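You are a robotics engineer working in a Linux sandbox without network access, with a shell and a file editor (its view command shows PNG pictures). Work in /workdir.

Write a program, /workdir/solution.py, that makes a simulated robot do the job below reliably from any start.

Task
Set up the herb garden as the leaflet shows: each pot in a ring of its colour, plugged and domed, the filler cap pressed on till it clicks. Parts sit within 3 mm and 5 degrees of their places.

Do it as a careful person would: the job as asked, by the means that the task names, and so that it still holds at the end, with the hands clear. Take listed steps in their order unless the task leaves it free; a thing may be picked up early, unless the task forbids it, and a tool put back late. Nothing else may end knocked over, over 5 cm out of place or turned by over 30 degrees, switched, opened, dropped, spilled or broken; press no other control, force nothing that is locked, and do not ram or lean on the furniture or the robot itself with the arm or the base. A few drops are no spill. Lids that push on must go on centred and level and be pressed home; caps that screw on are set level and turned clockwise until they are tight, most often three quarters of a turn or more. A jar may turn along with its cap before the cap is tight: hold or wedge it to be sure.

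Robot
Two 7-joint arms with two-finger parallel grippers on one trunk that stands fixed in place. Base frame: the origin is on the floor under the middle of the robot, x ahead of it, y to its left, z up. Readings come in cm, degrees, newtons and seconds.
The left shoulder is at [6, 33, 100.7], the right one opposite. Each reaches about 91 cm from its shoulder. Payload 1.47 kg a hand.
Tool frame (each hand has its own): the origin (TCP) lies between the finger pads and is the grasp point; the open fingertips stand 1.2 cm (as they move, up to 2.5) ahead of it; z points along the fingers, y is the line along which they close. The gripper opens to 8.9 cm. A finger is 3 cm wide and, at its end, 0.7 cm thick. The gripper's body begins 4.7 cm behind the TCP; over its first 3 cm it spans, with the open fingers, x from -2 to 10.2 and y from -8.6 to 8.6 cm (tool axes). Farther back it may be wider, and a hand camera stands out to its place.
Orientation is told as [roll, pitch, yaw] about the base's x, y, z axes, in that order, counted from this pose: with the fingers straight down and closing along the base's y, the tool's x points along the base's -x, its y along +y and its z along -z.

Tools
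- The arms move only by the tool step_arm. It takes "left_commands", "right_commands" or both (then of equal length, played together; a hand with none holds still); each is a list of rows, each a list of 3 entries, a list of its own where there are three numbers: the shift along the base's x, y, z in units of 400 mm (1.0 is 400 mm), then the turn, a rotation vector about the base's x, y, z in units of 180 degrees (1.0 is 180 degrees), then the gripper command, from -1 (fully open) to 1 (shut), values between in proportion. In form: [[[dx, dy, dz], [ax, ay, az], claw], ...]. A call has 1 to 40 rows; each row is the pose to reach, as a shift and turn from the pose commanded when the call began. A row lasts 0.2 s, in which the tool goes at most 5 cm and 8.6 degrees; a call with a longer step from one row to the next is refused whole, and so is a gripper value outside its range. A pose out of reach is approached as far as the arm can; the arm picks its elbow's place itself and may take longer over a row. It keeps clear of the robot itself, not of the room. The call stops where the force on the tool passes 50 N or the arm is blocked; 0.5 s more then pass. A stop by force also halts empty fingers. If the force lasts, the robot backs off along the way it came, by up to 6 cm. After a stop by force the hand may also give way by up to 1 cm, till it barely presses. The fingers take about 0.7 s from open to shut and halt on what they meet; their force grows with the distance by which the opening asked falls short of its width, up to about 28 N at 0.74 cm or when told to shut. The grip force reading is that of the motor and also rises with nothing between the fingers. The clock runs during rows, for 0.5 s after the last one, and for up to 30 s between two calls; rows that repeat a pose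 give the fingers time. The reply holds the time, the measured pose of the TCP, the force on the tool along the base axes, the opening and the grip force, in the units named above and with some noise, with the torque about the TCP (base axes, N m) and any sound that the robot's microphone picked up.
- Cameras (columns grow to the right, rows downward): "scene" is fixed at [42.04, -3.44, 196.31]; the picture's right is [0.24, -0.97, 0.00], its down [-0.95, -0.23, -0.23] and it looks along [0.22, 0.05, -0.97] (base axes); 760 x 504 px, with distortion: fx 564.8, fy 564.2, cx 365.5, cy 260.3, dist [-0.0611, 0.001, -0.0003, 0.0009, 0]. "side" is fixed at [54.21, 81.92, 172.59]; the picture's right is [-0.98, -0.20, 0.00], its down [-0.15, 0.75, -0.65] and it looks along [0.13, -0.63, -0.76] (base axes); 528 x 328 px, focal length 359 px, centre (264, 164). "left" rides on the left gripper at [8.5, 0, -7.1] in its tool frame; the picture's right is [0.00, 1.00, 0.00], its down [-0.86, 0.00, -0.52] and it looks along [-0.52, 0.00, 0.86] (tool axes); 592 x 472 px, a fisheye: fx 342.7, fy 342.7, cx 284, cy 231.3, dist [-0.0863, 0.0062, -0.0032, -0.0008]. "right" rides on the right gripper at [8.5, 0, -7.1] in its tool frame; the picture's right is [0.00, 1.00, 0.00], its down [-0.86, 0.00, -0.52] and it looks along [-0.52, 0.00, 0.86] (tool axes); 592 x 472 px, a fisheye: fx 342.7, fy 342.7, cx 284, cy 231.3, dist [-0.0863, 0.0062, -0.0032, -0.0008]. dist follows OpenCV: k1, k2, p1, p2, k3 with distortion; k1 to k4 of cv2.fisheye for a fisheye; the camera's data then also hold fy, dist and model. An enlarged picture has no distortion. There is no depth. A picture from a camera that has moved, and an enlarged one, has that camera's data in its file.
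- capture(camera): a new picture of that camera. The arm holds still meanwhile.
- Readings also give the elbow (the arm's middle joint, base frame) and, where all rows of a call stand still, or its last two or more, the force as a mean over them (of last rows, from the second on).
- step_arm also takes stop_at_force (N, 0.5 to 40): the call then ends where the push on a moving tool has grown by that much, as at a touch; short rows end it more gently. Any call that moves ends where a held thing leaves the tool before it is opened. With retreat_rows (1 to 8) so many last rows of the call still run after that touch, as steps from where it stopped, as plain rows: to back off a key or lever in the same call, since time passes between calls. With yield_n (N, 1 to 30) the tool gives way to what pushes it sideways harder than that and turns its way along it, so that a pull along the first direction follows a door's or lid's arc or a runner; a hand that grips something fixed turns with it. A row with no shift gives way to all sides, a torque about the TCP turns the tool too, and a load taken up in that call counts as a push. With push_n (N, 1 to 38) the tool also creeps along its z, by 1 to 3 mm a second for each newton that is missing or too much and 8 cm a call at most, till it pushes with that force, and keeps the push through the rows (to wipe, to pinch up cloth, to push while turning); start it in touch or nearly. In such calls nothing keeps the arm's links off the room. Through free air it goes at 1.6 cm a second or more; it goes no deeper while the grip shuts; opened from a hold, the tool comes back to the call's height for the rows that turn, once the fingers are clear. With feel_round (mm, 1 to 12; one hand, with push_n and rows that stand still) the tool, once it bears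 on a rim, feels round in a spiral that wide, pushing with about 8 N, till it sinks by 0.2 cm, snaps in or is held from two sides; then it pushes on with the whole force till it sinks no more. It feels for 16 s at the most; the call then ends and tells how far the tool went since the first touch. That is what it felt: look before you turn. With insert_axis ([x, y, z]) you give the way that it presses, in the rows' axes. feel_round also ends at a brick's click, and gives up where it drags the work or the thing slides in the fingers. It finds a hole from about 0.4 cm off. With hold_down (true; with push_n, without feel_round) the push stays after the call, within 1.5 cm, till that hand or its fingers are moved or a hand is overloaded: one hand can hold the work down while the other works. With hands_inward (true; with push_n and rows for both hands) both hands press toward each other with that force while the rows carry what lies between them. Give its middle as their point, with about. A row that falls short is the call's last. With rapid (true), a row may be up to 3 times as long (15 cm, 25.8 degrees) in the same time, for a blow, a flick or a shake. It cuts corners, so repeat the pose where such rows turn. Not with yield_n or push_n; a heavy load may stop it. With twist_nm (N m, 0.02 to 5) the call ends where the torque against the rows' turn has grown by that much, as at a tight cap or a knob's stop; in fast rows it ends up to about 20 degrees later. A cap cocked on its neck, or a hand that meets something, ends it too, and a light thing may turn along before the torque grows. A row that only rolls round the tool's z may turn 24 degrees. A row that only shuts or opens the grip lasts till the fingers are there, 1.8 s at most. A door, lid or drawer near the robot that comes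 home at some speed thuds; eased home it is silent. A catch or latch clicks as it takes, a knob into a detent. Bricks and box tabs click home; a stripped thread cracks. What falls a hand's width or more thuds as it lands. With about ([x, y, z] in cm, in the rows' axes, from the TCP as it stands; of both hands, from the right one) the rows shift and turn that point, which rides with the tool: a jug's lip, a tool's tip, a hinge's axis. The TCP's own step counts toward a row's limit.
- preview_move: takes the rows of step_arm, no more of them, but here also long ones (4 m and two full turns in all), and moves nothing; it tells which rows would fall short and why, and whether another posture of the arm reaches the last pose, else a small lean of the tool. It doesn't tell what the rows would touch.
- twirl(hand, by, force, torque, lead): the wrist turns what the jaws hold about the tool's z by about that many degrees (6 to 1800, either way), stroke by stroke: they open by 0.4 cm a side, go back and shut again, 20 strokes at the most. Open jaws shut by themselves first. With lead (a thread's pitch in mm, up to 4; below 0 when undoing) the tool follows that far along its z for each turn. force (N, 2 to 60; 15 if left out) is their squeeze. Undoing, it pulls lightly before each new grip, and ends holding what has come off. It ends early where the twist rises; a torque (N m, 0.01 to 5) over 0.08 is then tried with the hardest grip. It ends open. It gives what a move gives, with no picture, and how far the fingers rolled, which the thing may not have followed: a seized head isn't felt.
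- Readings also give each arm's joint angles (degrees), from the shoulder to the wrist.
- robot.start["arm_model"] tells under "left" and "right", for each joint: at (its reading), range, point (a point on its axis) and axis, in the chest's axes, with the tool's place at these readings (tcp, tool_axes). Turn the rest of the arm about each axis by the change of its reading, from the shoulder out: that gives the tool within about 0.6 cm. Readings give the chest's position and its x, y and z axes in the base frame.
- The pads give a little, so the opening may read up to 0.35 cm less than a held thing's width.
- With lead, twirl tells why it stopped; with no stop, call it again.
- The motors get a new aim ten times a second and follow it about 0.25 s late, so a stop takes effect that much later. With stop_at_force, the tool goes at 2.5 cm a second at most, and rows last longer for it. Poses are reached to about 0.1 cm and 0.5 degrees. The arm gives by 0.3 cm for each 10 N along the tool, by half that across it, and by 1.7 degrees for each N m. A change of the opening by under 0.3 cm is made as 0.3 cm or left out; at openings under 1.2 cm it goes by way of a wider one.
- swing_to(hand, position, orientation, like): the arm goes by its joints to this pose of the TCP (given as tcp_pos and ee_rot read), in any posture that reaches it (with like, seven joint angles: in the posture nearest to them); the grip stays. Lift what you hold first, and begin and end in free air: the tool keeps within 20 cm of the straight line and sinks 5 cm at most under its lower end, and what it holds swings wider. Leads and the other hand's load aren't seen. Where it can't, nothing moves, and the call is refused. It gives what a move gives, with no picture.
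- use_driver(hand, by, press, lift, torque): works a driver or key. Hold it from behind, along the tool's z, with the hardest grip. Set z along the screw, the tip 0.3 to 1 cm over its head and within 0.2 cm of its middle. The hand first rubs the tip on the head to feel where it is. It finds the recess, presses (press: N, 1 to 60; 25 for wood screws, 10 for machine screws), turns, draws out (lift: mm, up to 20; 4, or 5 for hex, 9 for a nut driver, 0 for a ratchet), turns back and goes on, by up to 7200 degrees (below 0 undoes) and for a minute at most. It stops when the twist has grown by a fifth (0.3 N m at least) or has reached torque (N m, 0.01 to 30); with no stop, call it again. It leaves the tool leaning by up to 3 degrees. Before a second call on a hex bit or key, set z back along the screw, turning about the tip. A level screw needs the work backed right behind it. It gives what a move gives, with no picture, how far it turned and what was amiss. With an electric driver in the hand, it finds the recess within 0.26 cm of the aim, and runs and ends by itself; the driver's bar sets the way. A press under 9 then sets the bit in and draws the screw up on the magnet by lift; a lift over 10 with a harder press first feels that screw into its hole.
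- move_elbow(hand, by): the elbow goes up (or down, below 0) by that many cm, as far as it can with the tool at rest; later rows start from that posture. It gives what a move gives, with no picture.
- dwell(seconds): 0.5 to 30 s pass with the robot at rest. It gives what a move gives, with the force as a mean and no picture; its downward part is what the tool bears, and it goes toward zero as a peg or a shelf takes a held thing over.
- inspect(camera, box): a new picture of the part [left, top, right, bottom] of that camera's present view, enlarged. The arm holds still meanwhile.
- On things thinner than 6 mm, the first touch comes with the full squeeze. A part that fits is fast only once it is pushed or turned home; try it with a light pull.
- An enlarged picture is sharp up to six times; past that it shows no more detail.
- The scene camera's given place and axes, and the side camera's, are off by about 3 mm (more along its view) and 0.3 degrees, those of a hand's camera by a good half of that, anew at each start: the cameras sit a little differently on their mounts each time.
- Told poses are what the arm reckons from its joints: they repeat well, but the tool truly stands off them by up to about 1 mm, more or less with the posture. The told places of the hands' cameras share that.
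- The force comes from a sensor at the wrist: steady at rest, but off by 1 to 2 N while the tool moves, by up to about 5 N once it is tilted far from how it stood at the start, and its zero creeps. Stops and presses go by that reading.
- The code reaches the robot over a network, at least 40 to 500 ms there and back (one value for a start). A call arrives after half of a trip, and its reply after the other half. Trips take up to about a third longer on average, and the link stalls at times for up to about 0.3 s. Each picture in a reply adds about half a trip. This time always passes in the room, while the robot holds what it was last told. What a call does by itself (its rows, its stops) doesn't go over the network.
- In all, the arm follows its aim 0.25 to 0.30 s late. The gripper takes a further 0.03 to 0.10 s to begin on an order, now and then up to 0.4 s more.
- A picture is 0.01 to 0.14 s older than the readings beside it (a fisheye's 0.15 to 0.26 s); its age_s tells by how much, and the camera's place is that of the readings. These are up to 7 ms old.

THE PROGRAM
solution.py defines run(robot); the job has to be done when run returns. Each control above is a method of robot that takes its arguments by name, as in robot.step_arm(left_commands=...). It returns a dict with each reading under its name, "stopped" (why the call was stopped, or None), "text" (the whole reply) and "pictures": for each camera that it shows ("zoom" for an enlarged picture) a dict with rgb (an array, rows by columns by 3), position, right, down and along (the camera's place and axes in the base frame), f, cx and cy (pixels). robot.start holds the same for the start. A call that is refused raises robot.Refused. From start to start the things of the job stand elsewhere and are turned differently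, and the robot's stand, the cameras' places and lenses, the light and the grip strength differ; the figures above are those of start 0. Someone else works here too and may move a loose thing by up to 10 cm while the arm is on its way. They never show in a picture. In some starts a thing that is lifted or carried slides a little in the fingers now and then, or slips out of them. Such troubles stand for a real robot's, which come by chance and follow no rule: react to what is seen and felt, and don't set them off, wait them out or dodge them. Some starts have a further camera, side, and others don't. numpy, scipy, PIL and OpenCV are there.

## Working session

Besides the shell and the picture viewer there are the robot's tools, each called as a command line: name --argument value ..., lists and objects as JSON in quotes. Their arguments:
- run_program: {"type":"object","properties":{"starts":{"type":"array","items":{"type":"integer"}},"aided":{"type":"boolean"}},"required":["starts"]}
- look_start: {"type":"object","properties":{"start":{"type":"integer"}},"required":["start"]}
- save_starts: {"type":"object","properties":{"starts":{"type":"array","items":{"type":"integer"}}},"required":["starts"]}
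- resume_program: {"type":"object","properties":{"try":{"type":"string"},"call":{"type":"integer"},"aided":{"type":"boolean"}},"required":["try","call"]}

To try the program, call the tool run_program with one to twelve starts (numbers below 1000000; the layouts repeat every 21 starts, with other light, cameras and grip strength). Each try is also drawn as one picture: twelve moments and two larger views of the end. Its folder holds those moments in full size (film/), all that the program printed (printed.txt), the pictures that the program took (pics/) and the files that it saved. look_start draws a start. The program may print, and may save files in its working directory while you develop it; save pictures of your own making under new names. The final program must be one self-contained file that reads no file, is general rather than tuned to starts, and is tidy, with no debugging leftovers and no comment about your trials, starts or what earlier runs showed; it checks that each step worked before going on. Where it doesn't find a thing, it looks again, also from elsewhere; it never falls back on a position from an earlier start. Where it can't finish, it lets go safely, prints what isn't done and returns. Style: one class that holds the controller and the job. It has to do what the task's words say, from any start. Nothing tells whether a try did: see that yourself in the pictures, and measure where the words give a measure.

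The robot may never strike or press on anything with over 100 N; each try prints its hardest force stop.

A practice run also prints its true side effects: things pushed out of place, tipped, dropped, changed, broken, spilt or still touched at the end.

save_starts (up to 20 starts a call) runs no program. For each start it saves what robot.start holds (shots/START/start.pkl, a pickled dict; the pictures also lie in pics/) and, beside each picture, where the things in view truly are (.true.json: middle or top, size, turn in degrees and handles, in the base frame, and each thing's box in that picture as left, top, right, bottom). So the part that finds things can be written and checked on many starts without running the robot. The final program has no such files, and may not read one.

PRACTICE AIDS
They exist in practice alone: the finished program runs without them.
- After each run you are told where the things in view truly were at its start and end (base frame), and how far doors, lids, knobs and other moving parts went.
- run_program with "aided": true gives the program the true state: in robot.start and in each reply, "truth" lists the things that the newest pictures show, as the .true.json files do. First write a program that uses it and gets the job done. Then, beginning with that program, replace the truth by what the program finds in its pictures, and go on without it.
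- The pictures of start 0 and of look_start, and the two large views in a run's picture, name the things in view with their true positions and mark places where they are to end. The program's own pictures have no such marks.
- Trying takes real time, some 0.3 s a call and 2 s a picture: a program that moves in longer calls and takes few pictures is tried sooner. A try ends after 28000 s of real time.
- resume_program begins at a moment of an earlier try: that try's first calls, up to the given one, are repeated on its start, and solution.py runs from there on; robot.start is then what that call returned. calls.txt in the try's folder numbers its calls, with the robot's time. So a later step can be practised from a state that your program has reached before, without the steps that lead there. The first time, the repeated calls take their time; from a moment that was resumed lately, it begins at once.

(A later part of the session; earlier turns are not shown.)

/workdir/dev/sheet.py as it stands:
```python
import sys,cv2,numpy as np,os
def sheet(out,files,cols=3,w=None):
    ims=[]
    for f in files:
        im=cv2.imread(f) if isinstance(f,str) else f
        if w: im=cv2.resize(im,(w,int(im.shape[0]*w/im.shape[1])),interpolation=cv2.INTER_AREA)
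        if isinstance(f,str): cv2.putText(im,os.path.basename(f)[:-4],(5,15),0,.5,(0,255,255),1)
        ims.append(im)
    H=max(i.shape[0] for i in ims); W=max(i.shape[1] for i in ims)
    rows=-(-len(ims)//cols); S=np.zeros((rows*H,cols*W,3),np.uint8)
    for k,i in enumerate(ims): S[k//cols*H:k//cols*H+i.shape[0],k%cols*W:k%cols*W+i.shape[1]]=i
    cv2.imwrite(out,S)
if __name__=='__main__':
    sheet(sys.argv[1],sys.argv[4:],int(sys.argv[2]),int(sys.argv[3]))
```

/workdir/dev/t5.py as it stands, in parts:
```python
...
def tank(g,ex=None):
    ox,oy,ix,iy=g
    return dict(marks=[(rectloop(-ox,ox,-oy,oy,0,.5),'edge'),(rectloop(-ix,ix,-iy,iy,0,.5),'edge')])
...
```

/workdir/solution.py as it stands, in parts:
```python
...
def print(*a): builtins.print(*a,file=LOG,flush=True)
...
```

```bash
cd /workdir
cat > dev/p1.py <<'EOF'
"""Sets up the herb garden: deck, pots, plugs, domes and filler cap, in the leaflet's order.

Lengths are in cm, angles in degrees and forces in N. A pose is a place and a matrix whose columns are its axes.
"""
from types import SimpleNamespace as Record

import cv2
import numpy as np
from scipy.spatial.transform import Rotation

UP = np.array([0.0, 0.0, 1.0])
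LEVEL = np.eye(3)


# ---------------------------------------------------------------- geometry

def turn(vector):
    """Rotation matrix of a rotation vector."""
    return Rotation.from_rotvec(vector, degrees=True).as_matrix()


def turn_vector(matrix):
    return Rotation.from_matrix(matrix).as_rotvec(degrees=True)


def heading(azimuth):
    return np.array([np.cos(np.radians(azimuth)), np.sin(np.radians(azimuth)), 0.0])


def azimuth_of(vector):
    return np.degrees(np.arctan2(vector[1], vector[0]))


def lean_of(axes):
    return np.degrees(np.arccos(np.clip(axes[2, 2], -1, 1)))


def leaning(azimuth, lean):
    """Axes of a thing whose top leans toward the azimuth."""
    return turn(azimuth * UP) @ turn([0, lean, 0])


def apart(a, b):
    """Distance of two places as seen from above."""
    return float(np.hypot(a[0] - b[0], a[1] - b[1]))


def circle(radius, height, at=(0.0, 0.0), count=40):
    a = np.arange(count) * 2 * np.pi / count
    return np.c_[at[0] + radius * np.cos(a), at[1] + radius * np.sin(a), np.full(count, height)]


def lathe(*profile):
    """Points of a convex body of revolution, from (radius, height) pairs."""
    return np.vstack([circle(radius, height) for radius, height in profile])


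def lattice(xs, ys, zs):
    return np.stack(np.meshgrid(xs, ys, zs, indexing="ij"), -1).reshape(-1, 3).astype(float)


def rectangle(half_x, half_y, height):
    """Points along the sides of a rectangle, about a centimetre apart."""
    ends = np.array([[-1, -1, 1], [1, -1, 1], [1, 1, 1], [-1, 1, 1], [-1, -1, 1]]) * [half_x, half_y, height]
    return np.vstack([np.linspace(a, b, int(np.linalg.norm(b - a)) + 2)[1:-1] for a, b in zip(ends, ends[1:])])


# ---------------------------------------------------------------- the kit
# A shape has convex bodies, whose outline shows; marks, which are loops of points with the kind of line
# that they show as and the side (1 above, -1 below, 0 both) that they show from; and points inside its paint.

COLOURS = {  # hue from, hue to, saturation from, saturation to
    "green": (85, 165, 0.38, 1.0), "yellow": (34, 62, 0.58, 1.0), "purple": (250, 340, 0.2, 1.0),
    "blue": (185, 240, 0.25, 1.0), "brown": (5, 38, 0.22, 0.68), "sage": (60, 130, 0.15, 0.5),
}
POT_COLOURS = ("green", "yellow", "purple")

TABLE = 76.0
TRAY_FLOOR = 0.4
TANK_HEIGHT = 5.5
TANK = Record(bodies=[np.vstack([circle(0.5, -0.25, at, 16) for at in lattice([-7.72, 7.72], [-12.97, 12.97], [0])])],
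              outline="green", count=120, marks=[], paint=lattice([-5, 0, 5], np.linspace(-10, 10, 5), [-1]))

# The deck's frame lies in the middle of its top, x toward the back row and y toward the end without the filler.
RINGS = lattice([3.9, -3.9], [9.5, 2.0, -5.5], [0])
KNOB = np.array([0.0, -1.75, 0.0])
NECK = np.array([-4.0, -10.75, 0.0])
DECK_CORNER = np.array([-7.75, -13.0, -0.6])
DECK_SINK = 0.5
DECK_ON_TRAY = 2.2
DECK = Record(bodies=[], outline="edge", count=0, paint=np.vstack([circle(2.6, 0, at, 6) for at in RINGS]),
              marks=[(circle(3.0, 0, at), "tinted", 1) for at in RINGS] + [(rectangle(7.73, 12.97, 0), "edge", 1)])

# The frame of a round part lies in the middle of its foot.
SHAPES = {
    "pot": Record(bodies=[lathe((1.7, 0), (2.0, 2.8)), lathe((2.585, 2.8), (2.585, 3.1)), lathe((2.12, 3.1), (2.12, 4.3))],
                  marks=[(circle(2.12, 4.3), "edge", 1), (circle(1.83, 4.3), "edge", 1), (circle(1.7, 0), "edge", -1)],
                  outline="edge", count=48, paint=np.vstack([circle(1.98, 4.2, count=8), circle(2.3, 3.0, count=8)])),
    "plug": Record(bodies=[lathe((1.305, 0), (1.63, 2.6), (1.63, 5.1))],
                   marks=[(circle(1.63, 5.1, count=24), "edge", 1), (circle(0.29, 5.1, count=16), "dark", 1),
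                          (circle(1.305, 0, count=24), "edge", -1)],
                   outline="edge", count=56, paint=np.vstack([circle(1.2, 4.7, count=8), circle(0.9, 0.8, count=6)])),
    "dome": Record(bodies=[lathe((2.57, 0), (2.53, 3.0), (2.35, 3.6), (1.8, 4.15), (0.9, 4.5))],
                   marks=[(circle(2.567, 0.25, count=56), "bright", 0), (circle(0.29, 4.51, count=8), "dark", 1)],
                   outline="edge", count=40, paint=None),
    "cap": Record(bodies=[lathe((1.53, 0), (1.53, 1.9))],
                  marks=[(circle(1.53, 1.9, count=24), "edge", 1), (circle(1.2, 0, count=24), "edge", -1)],
                  outline="edge", count=56, paint=np.vstack([circle(1.3, 1.6, count=8), circle(1.3, 0.3, count=8)])),
}


# ---------------------------------------------------------------- seeing

def project(pic, points):
    """Pixels of points given in the base frame."""
    d = np.asarray(points, float) - pic["position"]
    x, y, z = d @ pic["right"], d @ pic["down"], d @ pic["along"]
    k = pic.get("dist")
    if k is not None and pic["model"] == "fisheye":
        r = np.hypot(x, y) + 1e-9
        t = np.minimum(np.arctan2(r, z), 1.45)
        s = t * (1 + k[0] * t**2 + k[1] * t**4 + k[2] * t**6 + k[3] * t**8) / r
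        u, v = x * s, y * s
    else:
        u, v = x / np.maximum(z, 0.1), y / np.maximum(z, 0.1)
        if k is not None:
            q = np.minimum(u * u + v * v, 2.0)
            s = 1 + k[0] * q + k[1] * q**2 + k[4] * q**3
            u, v = (u * s + 2 * k[2] * u * v + k[3] * (q + 2 * u * u),
                    v * s + 2 * k[3] * u * v + k[2] * (q + 2 * v * v))
    return np.stack([pic["f"] * u + pic["cx"], pic.get("fy", pic["f"]) * v + pic["cy"]], -1)


def scale_at(pic, place):
    """Pixels to a centimetre at a place."""
    return np.linalg.norm(project(pic, place + 0.1 * pic["down"]) - project(pic, place)) * 10


def sample(image, pixels):
    pixels = pixels.astype(np.float32)
    return cv2.remap(image, pixels[..., 0], pixels[..., 1], cv2.INTER_LINEAR)


def prepared(pic):
    """The picture with a smoothed copy and a mask of where nothing is known to block the view."""
    clear = np.zeros(pic["rgb"].shape[:2], np.float32)
    clear[4:-4, 4:-4] = 1
    return dict(pic, soft=cv2.GaussianBlur(pic["rgb"].astype(np.float32), (0, 0), 0.8), clear=clear, maps={})


def masked(pic, bodies):
    """The picture with what lies behind some convex bodies left out."""
    clear = pic["clear"].copy()
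    for body in bodies:
        hull = cv2.convexHull(np.clip(project(pic, body), -5000, 5000).astype(np.int32))
        cv2.fillConvexPoly(clear, hull, 0)
    return dict(pic, clear=clear)


def colour_mask(pic, colours):
    hue, saturation, _ = cv2.split(cv2.cvtColor(pic["soft"], cv2.COLOR_RGB2HSV))
    return np.any([(hue >= a) & (hue <= b) & (saturation >= c) & (saturation <= d)
                   for a, b, c, d in (COLOURS[name] for name in colours)], 0).astype(np.float32)


def colour_share(pic, points, colour):
    pixels = project(pic, points)[None]
    clear = sample(pic["clear"], pixels)
    return float((sample(colour_mask(pic, [colour]), pixels) * clear).sum() / max(clear.sum(), 1))


def contour(pic, shape, place, axes):
    """Points of a shape (in its own frame) that show as lines, their normals in the picture, and their kinds."""
    points, normals, kinds, hulls = [np.zeros((0, 3))], [np.zeros((0, 2))], [], []
    for body in shape.bodies:
        pixels = project(pic, place + body @ axes.T)
        order = cv2.convexHull(pixels.astype(np.float32), returnPoints=False)[:, 0]
        hulls.append((body[order], pixels[order], np.roll(pixels[order], -1, 0) - pixels[order]))
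    for i, (ring, _, sides) in enumerate(hulls):
        length = np.linalg.norm(sides, axis=1) + 1e-9
        ends = np.cumsum(length)
        at = (np.arange(shape.count) + 0.5) * ends[-1] / shape.count
        j = np.searchsorted(ends, at)
        share = ((at - ends[j]) / length[j] + 1)[:, None]
        own = ring[j] * (1 - share) + np.roll(ring, -1, 0)[j] * share
        pixels = project(pic, place + own @ axes.T)
        free = np.ones(shape.count, bool)
        for _, cover, edges in hulls[:i] + hulls[i + 1:]:
            free &= ((pixels[:, None] - cover) * edges[:, ::-1] * [1, -1]).sum(2).max(1) > 0
        points.append(own[free])
        normals.append((sides[j, ::-1] * [1, -1] / length[j, None])[free])
        kinds += [shape.outline] * free.sum()
    for loop, kind, side in shape.marks:
        view = (pic["position"] - place) @ axes - loop.mean(0)
        if side == 0 or side * view[2] > 0.3 * np.linalg.norm(view):
            pixels = project(pic, place + loop @ axes.T)
            along = np.roll(pixels, -1, 0) - np.roll(pixels, 1, 0)
            normal = along[:, ::-1] * [1, -1] / (np.linalg.norm(along, axis=1)[:, None] + 1e-9)
            points.append(loop)
            normals.append(normal * np.sign((normal * (pixels - pixels.mean(0))).sum()))
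            kinds += [kind] * len(loop)
    return np.vstack(points), np.vstack(normals), np.array(kinds)


def line_maps(pic, shrink):
    """How clearly the shrunk picture shows an edge (maps 0 to 7) or a bright line (8 to 15) in eight directions."""
    if shrink not in pic["maps"]:
        image = cv2.resize(pic["rgb"].astype(np.float32), None, fx=shrink, fy=shrink, interpolation=cv2.INTER_AREA)
        image = cv2.GaussianBlur(image, (0, 0), 0.7)
        grey = image.mean(2)
        level = cv2.blur(grey, (9, 9)) + 25
        tint = image - 0.65 * grey[..., None]
        dx, dy = (cv2.Sobel(tint, -1, i, 1 - i) / 8 for i in (1, 0))
        dxx, dxy, dyy = (cv2.Sobel(grey, -1, i, 2 - i) / 4 for i in (2, 1, 0))
        ways = [(np.cos(a), np.sin(a)) for a in np.arange(8) * np.pi / 8]
        edges = np.array([np.linalg.norm(dx * c + dy * s, axis=2) for c, s in ways]) / level
        ridges = np.array([-(dxx * c * c + 2 * dxy * c * s + dyy * s * s) for c, s in ways]) / level
        maps = []
        for lines in (edges, ridges):
            floor = np.percentile(np.abs(lines), 40) + 0.001
            clean = np.maximum(lines - np.abs(np.roll(lines, 4, 0)), 0)**2
            maps += [cv2.dilate(m, np.ones((2, 2), np.uint8)) for m in clean / (clean + (2.5 * floor)**2)]
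        pic["maps"][shrink] = np.array(maps, np.float32)
    return pic["maps"][shrink]


def search(pic, shape, colours, centre, half, poses, grain=0.12):
    """Try a shape at all places within half of a centre. Each pose is a height and axes.

    Gives the best tries, no two at one place unless their poses differ, as (score, place, axes)."""
    shrink = min(1.0, round(1 / (grain * scale_at(pic, centre)), 2))
    maps = line_maps(pic, shrink)
    size = maps.shape[:0:-1]
    clear = cv2.resize(pic["clear"], size, interpolation=cv2.INTER_AREA)
    paint = cv2.resize(colour_mask(pic, colours), size, interpolation=cv2.INTER_AREA) if colours else clear
    maps = np.concatenate([maps * clear + 0.3 * (1 - clear), [paint * clear + 0.4 * (1 - clear)]])
    cells = int(np.ceil(2 * half / min(25.0, np.linalg.norm(centre - pic["position"]) / 2.5)))
    middles = (np.arange(cells) + 0.5) * 2 * half / cells - half
    steps = np.arange(-half / cells, half / cells, 1.3 * grain)
    grid = lattice(steps, steps, [0])[:, :2].astype(np.float32)
    tries = []
    for middle in centre + lattice(middles, middles, [0]):
        for height, axes in poses:
            place = np.array([middle[0], middle[1], height])
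            own, normals, kinds = contour(pic, shape, place, axes)
            which = np.round(np.arctan2(normals[:, 1], normals[:, 0]) * 8 / np.pi).astype(int) % 8 + 8 * (kinds == "bright")

            def read(points, layers, shifts):
                at = [((project(pic, place + shift + points @ axes.T) + 0.5) * shrink).astype(np.float32) for shift in
                      (np.zeros(3), LEVEL[0], LEVEL[1])]
                u, v = (np.clip((at[0][:, i] + shifts @ np.array([at[1] - at[0], at[2] - at[0]])[..., i]).astype(np.int32),
                                0, size[i] - 1) for i in (0, 1))
                return maps[layers, v, u].mean(1)

            shifts, painted = grid, np.ones(len(grid))
            if colours:
                shifts = grid[read(shape.paint.mean(0, keepdims=True) if len(shape.bodies) == 1 else shape.paint[::4], 16, grid) > 0.3]
                painted = read(shape.paint, 16, shifts)
            if len(own) < 10 or not len(shifts):
                continue
            keep = np.argsort(-read(own[::5], which[::5], shifts) * painted)[:len(grid) // 25 + 30]
            shifts = shifts[keep]
            score = read(own, which, shifts) * painted[keep]
            while score.max() > 0.3:
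                best = score.argmax()
                tries.append((float(score[best]), place + [*shifts[best], 0], axes))
                score[np.linalg.norm(shifts - shifts[best], axis=1) < 2] = 0
    return sorted(tries, key=lambda t: -t[0])


def find_lines(pic, pixels, normals, kinds, scale, reach):
    """How far (cm) along each normal the picture shows the wanted kind of line, and how clearly."""
    step = max(0.6, scale * 0.012)
    span = max(1, round(max(1.0, scale * 0.03) / step))
    half = int(reach * scale / step) + 2 * span + 2
    offsets = np.arange(-half, half + 1) * step
    sideways = max(1.0, 0.05 * scale) * normals[:, None, ::-1] * [1, -1]
    path = pixels[:, None] + offsets[:, None] * normals[:, None]
    colour = sum(sample(pic["soft"], path + i * sideways) for i in (-1, 0, 1)) / 3
    grey = colour.mean(2)
    chroma = np.linalg.norm(colour - grey[..., None], axis=2)

    def rise(values):
        return np.roll(values, -span, 1) - np.roll(values, span, 1)

    responses = {
        "edge": np.linalg.norm(rise(colour - 0.65 * grey[..., None]), axis=2),
        "dark": 0.6 * rise(grey),
        "tinted": -rise(chroma),
        "green": -rise(colour[..., 1] - colour[..., 0]),
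        "bright": grey - np.maximum(np.roll(grey, 2 * span, 1), np.roll(grey, -2 * span, 1)),
    }
    strength = sum(response * (kinds == kind)[:, None] for kind, response in responses.items())
    strength /= grey.mean(1, keepdims=True) + 25
    near = np.abs(offsets) <= reach * scale + step
    near[:2 * span + 1] = near[-2 * span - 1:] = False
    peak = (strength >= np.roll(strength, 1, 1)) & (strength > np.roll(strength, -1, 1)) & near
    best = (np.maximum(strength, 0) * peak * np.exp(-0.6 * (offsets / (reach * scale + step))**2)).argmax(1)
    row = np.arange(len(best))
    a, b, c = (strength[row, np.clip(best + i, 0, len(offsets) - 1)] for i in (-1, 0, 1))
    fine = np.clip(0.5 * (a - c) / np.minimum(a - 2 * b + c, -1e-9), -0.5, 0.5)
    return (offsets[best] + fine * step) / scale, np.maximum(b, 0) * peak[row, best]


def slack(shift, rise, lean=0.0, spin=0.0, axes=LEVEL):
    """The ways in which a pose may well be off, as rows of a shift and a turn, told along the given axes."""
    sizes = np.r_[np.broadcast_to(shift, 2), rise, np.broadcast_to(lean, 2), spin]
    return (np.kron(np.eye(2), axes.T) * sizes[:, None])[sizes > 0]


def fit(pics, shape, place, axes, freedom, reaches=(0.35, 0.2, 0.12, 0.1)):
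    """Fit a shape to the lines of some pictures, looking for them within ever shorter reaches.

    Gives its place, its axes and its match: the share of its visible lines that were found."""
    state = np.zeros(len(freedom))

    def pose(values):
        change = values @ freedom
        return place + change[:3], turn(change[3:]) @ axes

    match = 0.0
    for reach in reaches:
        now, *nearby = (pose(values) for values in state + np.vstack([0 * state, 0.01 * np.eye(len(state))]))
        found = []
        for pic in pics:
            own, normals, kinds = contour(pic, shape, *now)
            pixels = project(pic, now[0] + own @ now[1].T)
            seen = sample(pic["clear"], pixels[None])[0] > 0.99 if len(own) else np.zeros(0, bool)
            if seen.sum() >= max(10, 0.15 * len(own)):
                own, normals, kinds, pixels = own[seen], normals[seen], kinds[seen], pixels[seen]
                scale = scale_at(pic, now[0] + now[1] @ own.mean(0))
                slopes = [((project(pic, p + own @ r.T) - pixels) * normals).sum(1) * 100 / scale for p, r in nearby]
                found.append(np.c_[(*find_lines(pic, pixels, normals, kinds, scale, reach),
                                    np.full(len(own), max(0.025, 0.4 / scale)), *slopes)])
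        if not found:
            return Record(place=place, axes=axes, match=0.0)
        found = np.vstack(found)
        offset, trust, noise, slopes = found[:, 0], np.clip((found[:, 1] - 0.015) / 0.05, 0, 1), found[:, 2], found[:, 3:]
        change = np.zeros(len(state))
        for width in np.geomspace(reach, max(noise.min(), reach / 4), 5):
            weighted = slopes.T * trust / (1 + ((offset - slopes @ change) / width)**2)**2 / (4 * noise)**2
            change = np.linalg.solve(weighted @ slopes + np.eye(len(state)), weighted @ offset - state)
        state = state + change
        match = float(np.mean(trust * (np.abs(offset - slopes @ change) < 2.2 * noise)))
    place, axes = pose(state)
    return Record(place=place, axes=axes, match=match)
EOF
cat > dev/u.py <<'EOF'
import sys,pickle,glob,json,time; sys.path.insert(0,'/workdir/dev')
from p1 import *
from sheet import sheet
def draw(pic,shape,p,R,im=None,k=1,col=(0,0,255)):
    if im is None: im=cv2.resize(np.clip(pic['rgb'][...,::-1]*1.4,0,255).astype(np.uint8),None,fx=k,fy=k,interpolation=cv2.INTER_CUBIC)
    own,n,_=contour(pic,shape,p,R)
    for u,v in (project(pic,p+own@R.T)+.5)*k-.5: cv2.circle(im,(int(u*8),int(v*8)),8,col,-1,cv2.LINE_AA,3)
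    return im
def load(pat):
    for f in sorted(glob.glob('/workdir/runs/'+pat+'/log.pkl')): yield f.split('/')[-2],pickle.load(open(f,'rb'))['log']
def foot(t): return np.array([*t['centre'][:2],t['foot_top_z'][0]])
def toolpose(st,h): return np.array(st[h+'_tcp_pos']),Rotation.from_euler('xyz',st[h+'_ee_rot'],degrees=True).as_matrix()@np.diag([-1.,1,-1])
EOF
cat > dev/s1.py <<'EOF'
from u import *
# tank and deck in the scene picture
for f in sorted(glob.glob('/workdir/shots/*/start.pkl'),key=lambda f:int(f.split('/')[-2])):
    st=pickle.load(open(f,'rb')); T=json.load(open(glob.glob(f[:-9]+'pics/*scene.true.json')[0])); pic=prepared(st['pictures']['scene']); t0=time.time(); o=''
    for t,shape,cols,z in((T[0],TANK,['sage'],81.5),(T[1],DECK,POT_COLOURS,78.2)):
        S=search(pic,shape,cols,np.array([75,20,z]),45,[(z,turn(a*UP)) for a in range(-24,25,3)],.25)
        if not S: o+=' none'; continue
        r=fit([pic],shape,S[0][1],S[0][2],slack(1,.1,0,3),(.7,.5,.3,.3)); far=[s[0] for s in S if apart(s[1],S[0][1])>4]
        o+=f" | {S[0][0]:.2f} next {far[0] if far else 0:.2f} m {r.match:.2f} {np.round(r.place[:2]-t['centre'][:2],1)} {azimuth_of(r.axes[:,0])-t['yaw']-90:.1f}"
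    print(f.split('/')[-2],o,round(time.time()-t0,1))
EOF
cd dev && python3 s1.py
```

```text
Traceback (most recent call last):
  File "/workdir/dev/s1.py", line 5, in <module>
    for t,shape,cols,z in((T[0],TANK,['sage'],81.5),(T[1],DECK,POT_COLOURS,78.2)):
                           ~^^^
KeyError: 0
```

```bash
cd /workdir/dev && sed -i "s/pic=prepared(st/T=T['things']; pic=prepared(st/" s1.py && python3 s1.py
```

```text
0  | 0.95 next 0.57 m 0.68 [ 0.2 -0. ] 0.0 | 0.95 next 0.54 m 0.78 [ 0.1 -0.1] 0.1 1.1
1  | 0.95 next 0.61 m 0.68 [0.2 0.3] -0.0 | 0.93 next 0.50 m 0.98 [0.1 0.4] 0.1 1.0
2  | 0.95 next 0.54 m 0.39 [0.8 1.1] 1.9 | 0.93 next 0.49 m 0.95 [1.  1.3] 0.1 1.0
3  | 0.94 next 0.51 m 0.51 [-0.3  0.4] 0.3 | 0.82 next 0.44 m 0.84 [-0.5  0.2] 0.3 1.1
4  | 0.93 next 0.52 m 0.51 [0.4 0.3] -0.1 | 0.80 next 0.40 m 0.96 [0.3 0.1] -0.2 1.1
5  | 0.95 next 0.59 m 0.68 [-0.3 -0.4] 0.2 | 0.76 next 0.48 m 1.00 [-0.5 -0.5] 0.2 1.0
6  | 0.91 next 0.50 m 0.67 [-0.   0.6] -0.2 | 0.97 next 0.54 m 0.67 [-0.   0.6] -0.1 1.0
7  | 0.97 next 0.56 m 0.50 [0.2 0.2] 0.0 | 0.92 next 0.49 m 0.98 [0.1 0.4] -0.4 1.0
8  | 0.95 next 0.59 m 0.49 [0.5 1.1] -0.8 | 0.85 next 0.48 m 0.49 [0.5 1.2] -0.3 0.9
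9  | 0.95 next 0.52 m 0.68 [-0.3 -0.7] 0.4 | 0.88 next 0.53 m 0.79 [-0.6 -1. ] 0.4 1.0
10  | 0.94 next 0.50 m 0.68 [-0.4 -0.1] -0.1 | 0.93 next 0.52 m 0.56 [-0.4 -0.3] 0.0 1.0
11  | 0.95 next 0.57 m 0.71 [0.3 0.3] 0.5 | 0.92 next 0.52 m 0.98 [0.  0.3] 0.5 0.9
12  | 0.93 next 0.60 m 0.51 [-0.3  0.1] -0.0 | 0.96 next 0.54 m 0.76 [-0.3  0.1] -0.1 1.1
13  | 0.94 next 0.50 m 0.51 [0.4 0.1] 0.0 | 0.93 next 0.51 m 0.88 [0.3 0.2] -0.0 1.0
14  | 0.93 next 0.52 m 0.42 [-1.6  1.5] -0.3 | 0.94 next 0.54 m 0.73 [-0.4  0.8] 0.1 1.1
15  | 0.93 next 0.51 m 0.70 [-0.3  0.6] -0.1 | 0.92 next 0.50 m 0.82 [-0.3  0.6] -0.0 1.0
16  | 0.92 next 0.50 m 0.71 [-0.2  0.6] 0.1 | 0.96 next 0.51 m 0.70 [-0.3  0.5] -0.2 1.0
17  | 0.89 next 0.49 m 0.33 [-0.8  1.2] 0.9 | 0.90 next 0.45 m 0.97 [-0.1  0.5] -0.2 1.1
18  | 0.98 next 0.56 m 0.96 [-0.8  0.1] 0.0 | 0.94 next 0.49 m 0.98 [-0.9  0.2] -0.1 1.1
19  | 0.94 next 0.53 m 0.69 [-0.9  0.1] -0.2 | 0.92 next 0.49 m 0.57 [-0.8 -0. ] 0.3 1.0
21  | 0.96 next 0.57 m 0.63 [ 0.6 -0.3] 0.2 | 0.96 next 0.55 m 0.92 [ 0.4 -0.3] 0.1 0.9
22  | 0.94 next 0.54 m 0.94 [-0.3  0.3] -0.2 | 0.84 next 0.48 m 0.63 [-0.3  0.2] -0.0 0.9
28  | 0.92 next 0.56 m 0.52 [ 0.  -0.4] 0.0 | 0.98 next 0.50 m 0.83 [-0.1 -0.5] -0.4 1.1
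29  | 0.93 next 0.54 m 0.71 [0.4 0.2] -0.4 | 0.82 next 0.45 m 1.00 [ 0.4 -0. ] -0.1 1.2
30  | 0.96 next 0.60 m 0.47 [ 0.9 -0.6] -0.1 | 0.98 next 0.52 m 0.84 [ 0.9 -1. ] -0.1 1.0
31  | 0.89 next 0.47 m 0.45 [-0.   0.3] 0.1 | 0.94 next 0.52 m 0.71 [-0.2 -0.4] 0.1 1.1
36  | 0.94 next 0.55 m 0.64 [1.2 0.3] -0.1 | 0.98 next 0.52 m 0.73 [1.2 0.3] -0.2 1.0
50  | 0.91 next 0.60 m 0.64 [-0.3  0.2] -0.4 | 0.98 next 0.49 m 0.85 [-0.5  0.2] 0.1 1.0
52  | 0.91 next 0.50 m 0.69 [0.7 0.2] -0.1 | 0.92 next 0.51 m 0.66 [0.7 0.1] -0.0 1.0
71  | 0.92 next 0.68 m 0.68 [ 0.7 -0.5] -0.3 | 0.97 next 0.51 m 0.81 [ 0.4 -0.7] 0.2 1.1
73  | 0.96 next 0.55 m 0.51 [ 1.2 -0.5] 0.2 | 0.94 next 0.54 m 0.77 [ 0.9 -0.4] -0.0 1.1
92  | 0.92 next 0.54 m 0.70 [ 0.2 -0.3] -0.3 | 0.98 next 0.54 m 0.85 [ 0.  -0.5] 0.2 1.0
94  | 0.97 next 0.62 m 0.48 [-0.   0.1] 0.1 | 0.91 next 0.50 m 0.54 [-0.2 -0.1] 0.2 1.0
115  | 0.96 next 0.60 m 0.49 [0.6 0.7] -0.2 | 0.89 next 0.48 m 0.66 [0.6 0.7] -0.3 1.1
1010  | 0.94 next 0.51 m 0.68 [-0.4 -0.2] 0.3 | 0.94 next 0.47 m 0.92 [-0.5 -0.3] 0.1 1.0
1018  | 0.97 next 0.56 m 0.50 [-0.   1.1] 0.0 | 0.98 next 0.57 m 0.91 [-0.1  1.1] -0.0 1.1
```

```bash
cd /workdir/dev && python3 - <<'EOF'
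s=open('p1.py').read()
s=s.replace("""np.vstack([circle(0.5, -0.25, at, 16) for at in lattice([-7.72, 7.72], [-12.97, 12.97], [0])])""","""np.vstack([circle(0.5, at[2], at, 16) for at in lattice([-7.72, 7.72], [-12.97, 12.97], [-0.25, -5.5])])""")
open('p1.py','w').write(s)
EOF
python3 s1.py | cut -c1-55 | sed -n '1,20p' | paste - -
cat > s2.py <<'EOF'
from u import *
K=[('pot','green'),('pot','yellow'),('pot','purple'),('plug','brown'),('dome',None),('cap','blue')]
N=[2,2,2,6,6,1]
def distinct(S,d=2.5):
    out=[]
    for s in sorted(S,key=lambda s:-s[0]):
        if all(apart(s[1],o[1])>d for o in out): out.append(s)
    return out
for name,L in load('007*'):
    T=pickle.load(open(f'/workdir/runs/{name}/log.pkl','rb'))['truth']; tank=foot(T[0]); tiles=[prepared(e['pic']) for e in L if e['tag']=='tile']; t0=time.time(); o=''
    for (k,c),n in zip(K,N):
        S=[]
        for pic,y in zip(tiles,(-36,-12,12,36,60)):
            for s in distinct(search(pic,SHAPES[k],[c] if c else None,np.array([70,y,78.]),22,[(76.3,LEVEL)]))[:12]:
                if abs(s[1][1]-y)<13 and abs(s[1][0]-tank[0]+7)<22: S.append((s[0],s[1],fit([pic],SHAPES[k],s[1],s[2],slack(.4,.05)).match))
        S=distinct(S); tr=[foot(t) for t in T if (k in t['name'] and (k!='pot' or c in t['name']))]
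        miss=sum(not any(apart(q,s[1])<2 for s in S[:n]) for q in tr)
        o+=f"\n   {c or k} miss {miss} true {min(s[0] for s in S[:n]):.2f}/{min(s[2] for s in S[:n]):.2f} false "+' '.join(f"{s[0]:.2f}/{s[2]:.2f}@{np.round(s[1]-tank)[:2]}" for s in S[n:n+2])
    print(name,round(scale_at(tiles[2],tank),1),round(time.time()-t0,1),o)
EOF
python3 s2.py
```

```text
0  | 0.92 next 0.51 m 0.71 [ 0.2 -0. ] 0.0 | 0.95 next 	1  | 0.91 next 0.65 m 0.72 [0.2 0.3] -0.1 | 0.93 next 0
2  | 0.89 next 0.60 m 0.67 [1.2 1.2] 0.2 | 0.93 next 0.	3  | 0.90 next 0.56 m 0.70 [-0.3  0.5] 0.3 | 0.82 next 
4  | 0.89 next 0.48 m 0.81 [0.4 0.3] -0.1 | 0.80 next 0	5  | 0.91 next 0.56 m 0.75 [-0.3 -0.3] 0.2 | 0.76 next 
6  | 0.86 next 0.52 m 0.85 [0.  0.6] -0.3 | 0.97 next 0	7  | 0.92 next 0.60 m 0.63 [0.3 0.2] 0.0 | 0.92 next 0.
8  | 0.93 next 0.56 m 0.92 [0.5 0.9] -0.7 | 0.85 next 0	9  | 0.91 next 0.50 m 0.76 [-0.2 -0.7] 0.4 | 0.88 next 
10  | 0.88 next 0.47 m 0.72 [-0.4 -0.1] -0.1 | 0.93 nex	11  | 0.89 next 0.54 m 0.79 [0.4 0.3] 0.5 | 0.92 next 0
12  | 0.87 next 0.67 m 0.77 [-0.3  0.2] -0.0 | 0.96 nex	13  | 0.92 next 0.50 m 0.71 [0.4 0.1] 0.0 | 0.93 next 0
14  | 0.89 next 0.62 m 0.79 [-0.3  0.8] 0.1 | 0.94 next	15  | 0.87 next 0.55 m 0.74 [-0.3  0.6] -0.1 | 0.92 nex
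16  | 0.86 next 0.52 m 0.78 [-0.2  0.6] 0.1 | 0.96 next	17  | 0.83 next 0.46 m 0.67 [-0.2  0.7] -0.3 | 0.90 nex
18  | 0.98 next 0.54 m 1.00 [-0.8  0.2] -0.0 | 0.94 nex	19  | 0.88 next 0.43 m 0.76 [-0.9  0.1] -0.2 | 0.92 nex
007_start10 9.7 1.8 
   green miss 0 true 0.98/0.90 false 0.53/0.43@[ 5. 39.] 0.50/0.30@[-3. 31.]
   yellow miss 0 true 0.99/0.88 false 0.58/0.20@[-2. 24.] 0.47/0.35@[ 5. 31.]
   purple miss 0 true 0.97/0.90 false 0.57/0.41@[-3. 39.] 0.54/0.36@[ 5. 24.]
   brown miss 0 true 0.91/0.92 false 0.61/0.33@[-3. 24.] 0.58/0.34@[-3. 18.]
   dome miss 4 true 0.74/0.27 false 0.73/0.20@[ 5. 39.] 0.72/0.23@[ 5. 24.]
   blue miss 0 true 0.88/0.86 false 
007_start14 10.4 1.9 
   green miss 0 true 0.98/0.84 false 0.52/0.30@[ 5. 40.] 0.52/0.59@[-3. 33.]
   yellow miss 0 true 0.99/0.76 false 0.57/0.27@[ 5. 33.] 0.56/0.32@[-3. 26.]
   purple miss 0 true 0.97/0.84 false 0.51/0.43@[-3. 40.] 0.50/0.57@[ 5. 25.]
   brown miss 0 true 0.84/0.90 false 0.60/0.30@[  5. -49.] 0.54/0.33@[-13.  49.]
   dome miss 2 true 0.76/0.25 false 0.76/0.63@[ -9. -25.] 0.75/0.23@[ 5. 33.]
   blue miss 0 true 0.96/0.76 false 
007_start15 9.6 2.0 
   green miss 0 true 0.97/0.80 false 0.46/0.36@[ 3. 41.] 0.44/0.31@[-4. 33.]
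   yellow miss 0 true 0.99/0.80 false 0.58/0.24@[ 4. 33.] 0.55/0.34@[-4. 26.]
   purple miss 0 true 0.96/0.85 false 0.52/0.59@[ 4. 26.] 0.48/0.32@[-4. 40.]
   brown miss 0 true 0.75/0.67 false 0.57/0.38@[  6. -50.] 0.53/0.41@[  9. -50.]
   dome miss 4 true 0.75/0.26 false 0.74/0.30@[-4. 26.] 0.73/0.28@[-4. 33.]
   blue miss 0 true 0.95/0.88 false 
007_start17 11.1 1.6 
   green miss 0 true 0.96/0.88 false 0.47/0.45@[ 5. 40.] 0.44/0.49@[-2. 33.]
   yellow miss 0 true 0.99/0.86 false 0.53/0.25@[-2. 25.] 0.51/0.24@[ 5. 32.]
   purple miss 0 true 0.96/0.88 false 0.48/0.39@[-3. 40.] 0.47/0.55@[ 5. 25.]
   brown miss 0 true 0.75/0.83 false 0.62/0.36@[  6. -49.] 0.54/0.45@[  8. -47.]
   dome miss 2 true 0.76/0.24 false 0.76/0.70@[-16. -39.] 0.74/0.17@[ 5. 40.]
   blue miss 0 true 0.98/0.75 false 
007_start18 10.0 1.9 
   green miss 0 true 0.97/0.91 false 0.45/0.35@[-3. 32.] 0.44/0.36@[ 5. 39.]
   yellow miss 0 true 0.99/0.85 false 0.54/0.42@[-3. 24.] 0.53/0.23@[ 5. 32.]
   purple miss 0 true 0.98/0.92 false 0.54/0.49@[ 5. 24.] 0.52/0.20@[-3. 39.]
   brown miss 0 true 0.85/0.79 false 0.53/0.26@[-14.   6.] 0.51/0.38@[-10. -13.]
   dome miss 2 true 0.80/0.45 false 0.79/0.33@[-19.  41.] 0.76/0.49@[ -9. -35.]
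   blue miss 0 true 0.99/0.89 false 
007_start7 9.8 2.0 
   green miss 0 true 0.99/0.92 false 0.58/0.29@[ 4. 41.] 0.46/0.33@[-4. 33.]
   yellow miss 0 true 1.00/0.91 false 0.62/0.26@[ 4. 33.] 0.59/0.24@[-3. 25.]
   purple miss 0 true 0.99/0.92 false 0.62/0.40@[ 5. 26.] 0.60/0.37@[-4. 40.]
   brown miss 0 true 0.95/0.90 false 0.72/0.39@[  8. -51.] 0.54/0.37@[ 11. -52.]
   dome miss 1 true 0.81/0.47 false 0.80/0.33@[ 5. 26.] 0.79/0.53@[-12. -25.]
   blue miss 0 true 0.99/0.91 false 
007_start8 10.4 1.9 
   green miss 0 true 0.99/0.91 false 0.46/0.33@[-4. 32.] 0.43/0.28@[ 4. 40.]
   yellow miss 0 true 0.99/0.82 false 0.60/0.31@[-4. 25.] 0.52/0.20@[ 4. 32.]
   purple miss 0 true 0.97/0.43 false 0.58/0.22@[ 4. 25.] 0.51/0.22@[-4. 40.]
   brown miss 0 true 0.91/0.90 false 0.75/0.48@[  7. -50.] 0.68/0.43@[  6. -53.]
   dome miss 1 true 0.75/0.32 false 0.75/0.29@[-3. 41.] 0.75/0.46@[-10. -47.]
   blue miss 0 true 0.93/0.80 false 
007_start9 11.0 1.7 
   green miss 0 true 0.99/0.92 false 0.56/0.40@[ 5. 38.] 0.55/0.57@[-3. 30.]
   yellow miss 0 true 0.99/0.90 false 0.63/0.28@[ 5. 30.] 0.60/0.38@[-3. 23.]
   purple miss 0 true 0.98/0.88 false 0.59/0.37@[ 5. 23.] 0.56/0.41@[-3. 38.]
   brown miss 0 true 0.82/0.86 false 0.75/0.56@[  9. -51.] 0.66/0.32@[  6. -52.]
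   dome miss 1 true 0.79/0.40 false 0.78/0.57@[-12. -21.] 0.78/0.16@[-3. 31.]
   blue miss 0 true 0.98/0.93 false 
```

```bash
cd /workdir/dev && python3 - <<'EOF'
s=open('p1.py').read()
s=s.replace("""        dxx, dxy, dyy = (cv2.Sobel(grey, -1, i, 2 - i) / 4 for i in (2, 1, 0))
""","")
s=s.replace("""        ridges = np.array([-(dxx * c * c + 2 * dxy * c * s + dyy * s * s) for c, s in ways]) / level
""","""        pixels = np.dstack(np.meshgrid(np.arange(grey.shape[1]), np.arange(grey.shape[0])))
        ridges = np.array([grey - np.maximum(sample(grey, pixels + way), sample(grey, pixels - way))
                           for way in 2 * np.array(ways)]) / level
""")
s=s.replace("clean = np.maximum(lines - np.abs(np.roll(lines, 4, 0)), 0)**2","clean = np.maximum(lines - np.maximum(np.roll(lines, 4, 0), 0), 0)**2")
s=s.replace('''"sage": (60, 130, 0.15, 0.5),''','''"sage": (60, 130, 0.15, 0.5),\n    "pale": (0, 360, 0.0, 0.45),''')
s=s.replace("count=40, paint=None)","count=40, paint=np.vstack([circle(1.8, 0.5, count=8), circle(1.8, 3.0, count=8)]))")
open('p1.py','w').write(s)
EOF
cat > s3.py <<'EOF'
from u import *
from s2 import distinct
import p1
gr=float(sys.argv[1]); ims=[]
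for name,L in list(load('007*'))+list(load('00[89]*')):
    T=[e for e in L if e['tag']=='scene'][0]['truth']; tank=foot(T[0]); tiles=[prepared(e['pic']) for e in L if e['tag']=='tile']; t0=time.time()
    S=[]
    for pic in tiles:
        c=pic['position']+pic['along']*(78-pic['position'][2])/pic['along'][2]
        d=pic['along']+pic['right']*(380-pic['cx'])/pic['f']+pic['down']*(252-pic['cy'])/pic['f']; c=pic['position']+d*(78-pic['position'][2])/d[2]
        for s in distinct(search(pic,SHAPES['dome'],['pale'],c,22,[(76.3,LEVEL)],gr))[:12]:
            uv=project(pic,s[1]+[0,0,1]); m=3*scale_at(pic,c)
            if abs(s[1][0]-tank[0]+7)<22 and m<uv[0]<760-m and m<uv[1]<505-m: S.append((s[0],s[1],fit([pic],SHAPES['dome'],s[1],s[2],slack(.4,.05)).match))
    S=distinct(S); tr=[foot(t) for t in T if 'dome' in t['name']]
    print(name,round(scale_at(tiles[2],tank),1),'miss',sum(not any(apart(q,s[1])<2 for s in S[:6]) for q in tr),' '.join(f"{s[0]:.2f}/{s[2]:.2f}" for s in S[:6]),'false',' '.join(f"{s[0]:.2f}/{s[2]:.2f}@{np.round(s[1]-tank)[:2]}" for s in S[6:8]))
EOF
sed -i 's/^for name,L in load/for name,L in [] if __name__!="__main__" else load/' s2.py; python3 s3.py .12; python3 s3.py .08 | tail -10
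```

```text
007_start10 9.7 miss 1 0.68/0.68 0.58/0.62 0.58/0.51 0.58/0.60 0.55/0.49 0.55/0.30 false 0.53/0.53@[-19. -21.] 0.42/0.23@[-2. 32.]
007_start14 10.4 miss 1 0.66/0.64 0.65/0.59 0.63/0.63 0.63/0.59 0.62/0.55 0.62/0.26 false 0.61/0.32@[-3. 41.] 0.59/0.55@[-17. -27.]
007_start15 9.6 miss 2 0.62/0.63 0.58/0.26 0.58/0.60 0.57/0.28 0.56/0.54 0.55/0.57 false 0.55/0.30@[-4. 33.] 0.55/0.55@[-10. -36.]
007_start17 11.1 miss 2 0.63/0.62 0.59/0.70 0.58/0.57 0.56/0.21 0.56/0.61 0.55/0.24 false 0.54/0.56@[-12. -23.] 0.54/0.21@[ 6. 26.]
007_start18 10.0 miss 1 0.75/0.67 0.71/0.67 0.66/0.54 0.59/0.48 0.57/0.27 0.56/0.47 false 0.56/0.22@[ 5. 40.] 0.54/0.50@[-17. -19.]
007_start7 9.8 miss 0 0.75/0.60 0.74/0.63 0.71/0.49 0.71/0.60 0.68/0.54 0.68/0.53 false 0.60/0.17@[-4. 41.] 0.55/0.27@[ 4. 42.]
007_start8 10.4 miss 1 0.72/0.55 0.65/0.50 0.63/0.51 0.62/0.46 0.61/0.47 0.60/0.29 false 0.58/0.44@[-12. -26.] 0.52/0.32@[ 5. 41.]
007_start9 11.0 miss 0 0.71/0.70 0.71/0.73 0.64/0.64 0.63/0.66 0.60/0.64 0.56/0.57 false 0.51/0.26@[-3. 39.] 0.51/0.27@[ 6. 39.]
008_start10 14.3 miss 0 0.67/0.72 0.65/0.70 0.62/0.62 0.61/0.63 0.60/0.70 0.55/0.66 false 0.40/0.19@[-20.  11.] 0.40/0.16@[-2. 32.]
008_start2 17.9 miss 0 0.76/0.77 0.73/0.77 0.71/0.76 0.71/0.74 0.70/0.70 0.70/0.74 false 0.48/0.14@[-1. 41.] 0.44/0.20@[-19.  -9.]
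009_start0 14.9 miss 0 0.77/0.71 0.76/0.62 0.74/0.68 0.71/0.60 0.71/0.66 0.60/0.58 false 0.46/0.15@[-14. -11.] 0.44/0.16@[-21.  10.]
009_start1 18.0 miss 0 0.74/0.76 0.72/0.79 0.70/0.75 0.69/0.67 0.65/0.77 0.63/0.64 false 0.53/0.19@[-3. 40.] 0.47/0.22@[-20. -10.]
009_start3 13.6 miss 0 0.67/0.64 0.67/0.68 0.64/0.22 0.63/0.66 0.62/0.64 0.59/0.69 false 0.58/0.21@[-2. 40.] 0.48/0.22@[ 6. 25.]
009_start4 13.9 miss 0 0.65/0.69 0.63/0.67 0.62/0.59 0.62/0.66 0.62/0.68 0.60/0.20 false 0.49/0.25@[-1. 40.] 0.43/0.17@[-13. -10.]
009_start5 16.6 miss 0 0.77/0.69 0.73/0.73 0.71/0.65 0.69/0.68 0.67/0.68 0.62/0.62 false 0.46/0.16@[-20. -10.] 0.43/0.14@[-14. -10.]
009_start6 17.8 miss 0 0.69/0.68 0.69/0.74 0.66/0.74 0.63/0.72 0.62/0.71 0.59/0.68 false 0.42/0.16@[-14. -10.] 0.40/0.18@[-20.  19.]
009_start7 17.1 miss 1 0.80/0.71 0.80/0.73 0.79/0.75 0.74/0.69 0.72/0.66 0.45/0.14 false 0.45/0.20@[-20. -10.] 0.45/0.21@[-3. 33.]
009_start8 12.9 miss 0 0.74/0.59 0.72/0.65 0.69/0.59 0.69/0.59 0.66/0.61 0.66/0.61 false 0.57/0.22@[-3. 41.] 0.50/0.26@[ 5. 25.]
008_start10 14.3 miss 0 0.76/0.72 0.76/0.71 0.71/0.62 0.71/0.70 0.69/0.66 0.66/0.63 false 0.33/0.15@[-2. 32.] 0.32/0.18@[-20.  11.]
008_start2 17.9 miss 0 0.81/0.78 0.81/0.77 0.80/0.74 0.80/0.74 0.79/0.77 0.77/0.70 false 0.38/0.16@[-1. 41.] 0.37/0.19@[-19.  -9.]
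009_start0 14.9 miss 0 0.85/0.71 0.82/0.68 0.82/0.62 0.80/0.65 0.77/0.58 0.72/0.58 false 0.36/0.16@[-14. -10.] 0.35/0.16@[-21.  10.]
009_start1 18.0 miss 0 0.85/0.76 0.85/0.79 0.83/0.75 0.82/0.67 0.80/0.77 0.71/0.63 false 0.45/0.15@[-3. 40.] 0.39/0.17@[-20. -10.]
009_start3 13.6 miss 0 0.77/0.64 0.75/0.64 0.74/0.68 0.73/0.65 0.73/0.69 0.72/0.69 false 0.50/0.27@[-2. 40.] 0.42/0.24@[ 6. 25.]
009_start4 13.9 miss 0 0.74/0.67 0.73/0.69 0.73/0.68 0.71/0.61 0.69/0.66 0.69/0.63 false 0.46/0.29@[-1. 40.] 0.37/0.17@[-19. -10.]
009_start5 16.6 miss 0 0.82/0.69 0.81/0.73 0.79/0.68 0.78/0.65 0.77/0.69 0.72/0.62 false 0.39/0.16@[-20. -10.] 0.36/0.12@[-14. -11.]
009_start6 17.8 miss 0 0.77/0.74 0.76/0.68 0.76/0.72 0.76/0.71 0.74/0.74 0.69/0.68 false 0.35/0.14@[-14. -10.] 0.35/0.19@[-20.  19.]
009_start7 17.1 miss 1 0.88/0.75 0.87/0.73 0.86/0.71 0.85/0.69 0.81/0.66 0.41/0.19 false 0.38/0.14@[-19.  11.] 0.36/0.19@[-3. 26.]
009_start8 12.9 miss 0 0.81/0.59 0.80/0.65 0.79/0.59 0.79/0.59 0.78/0.61 0.77/0.61 false 0.47/0.24@[-3. 41.] 0.44/0.27@[ 5. 26.]
```

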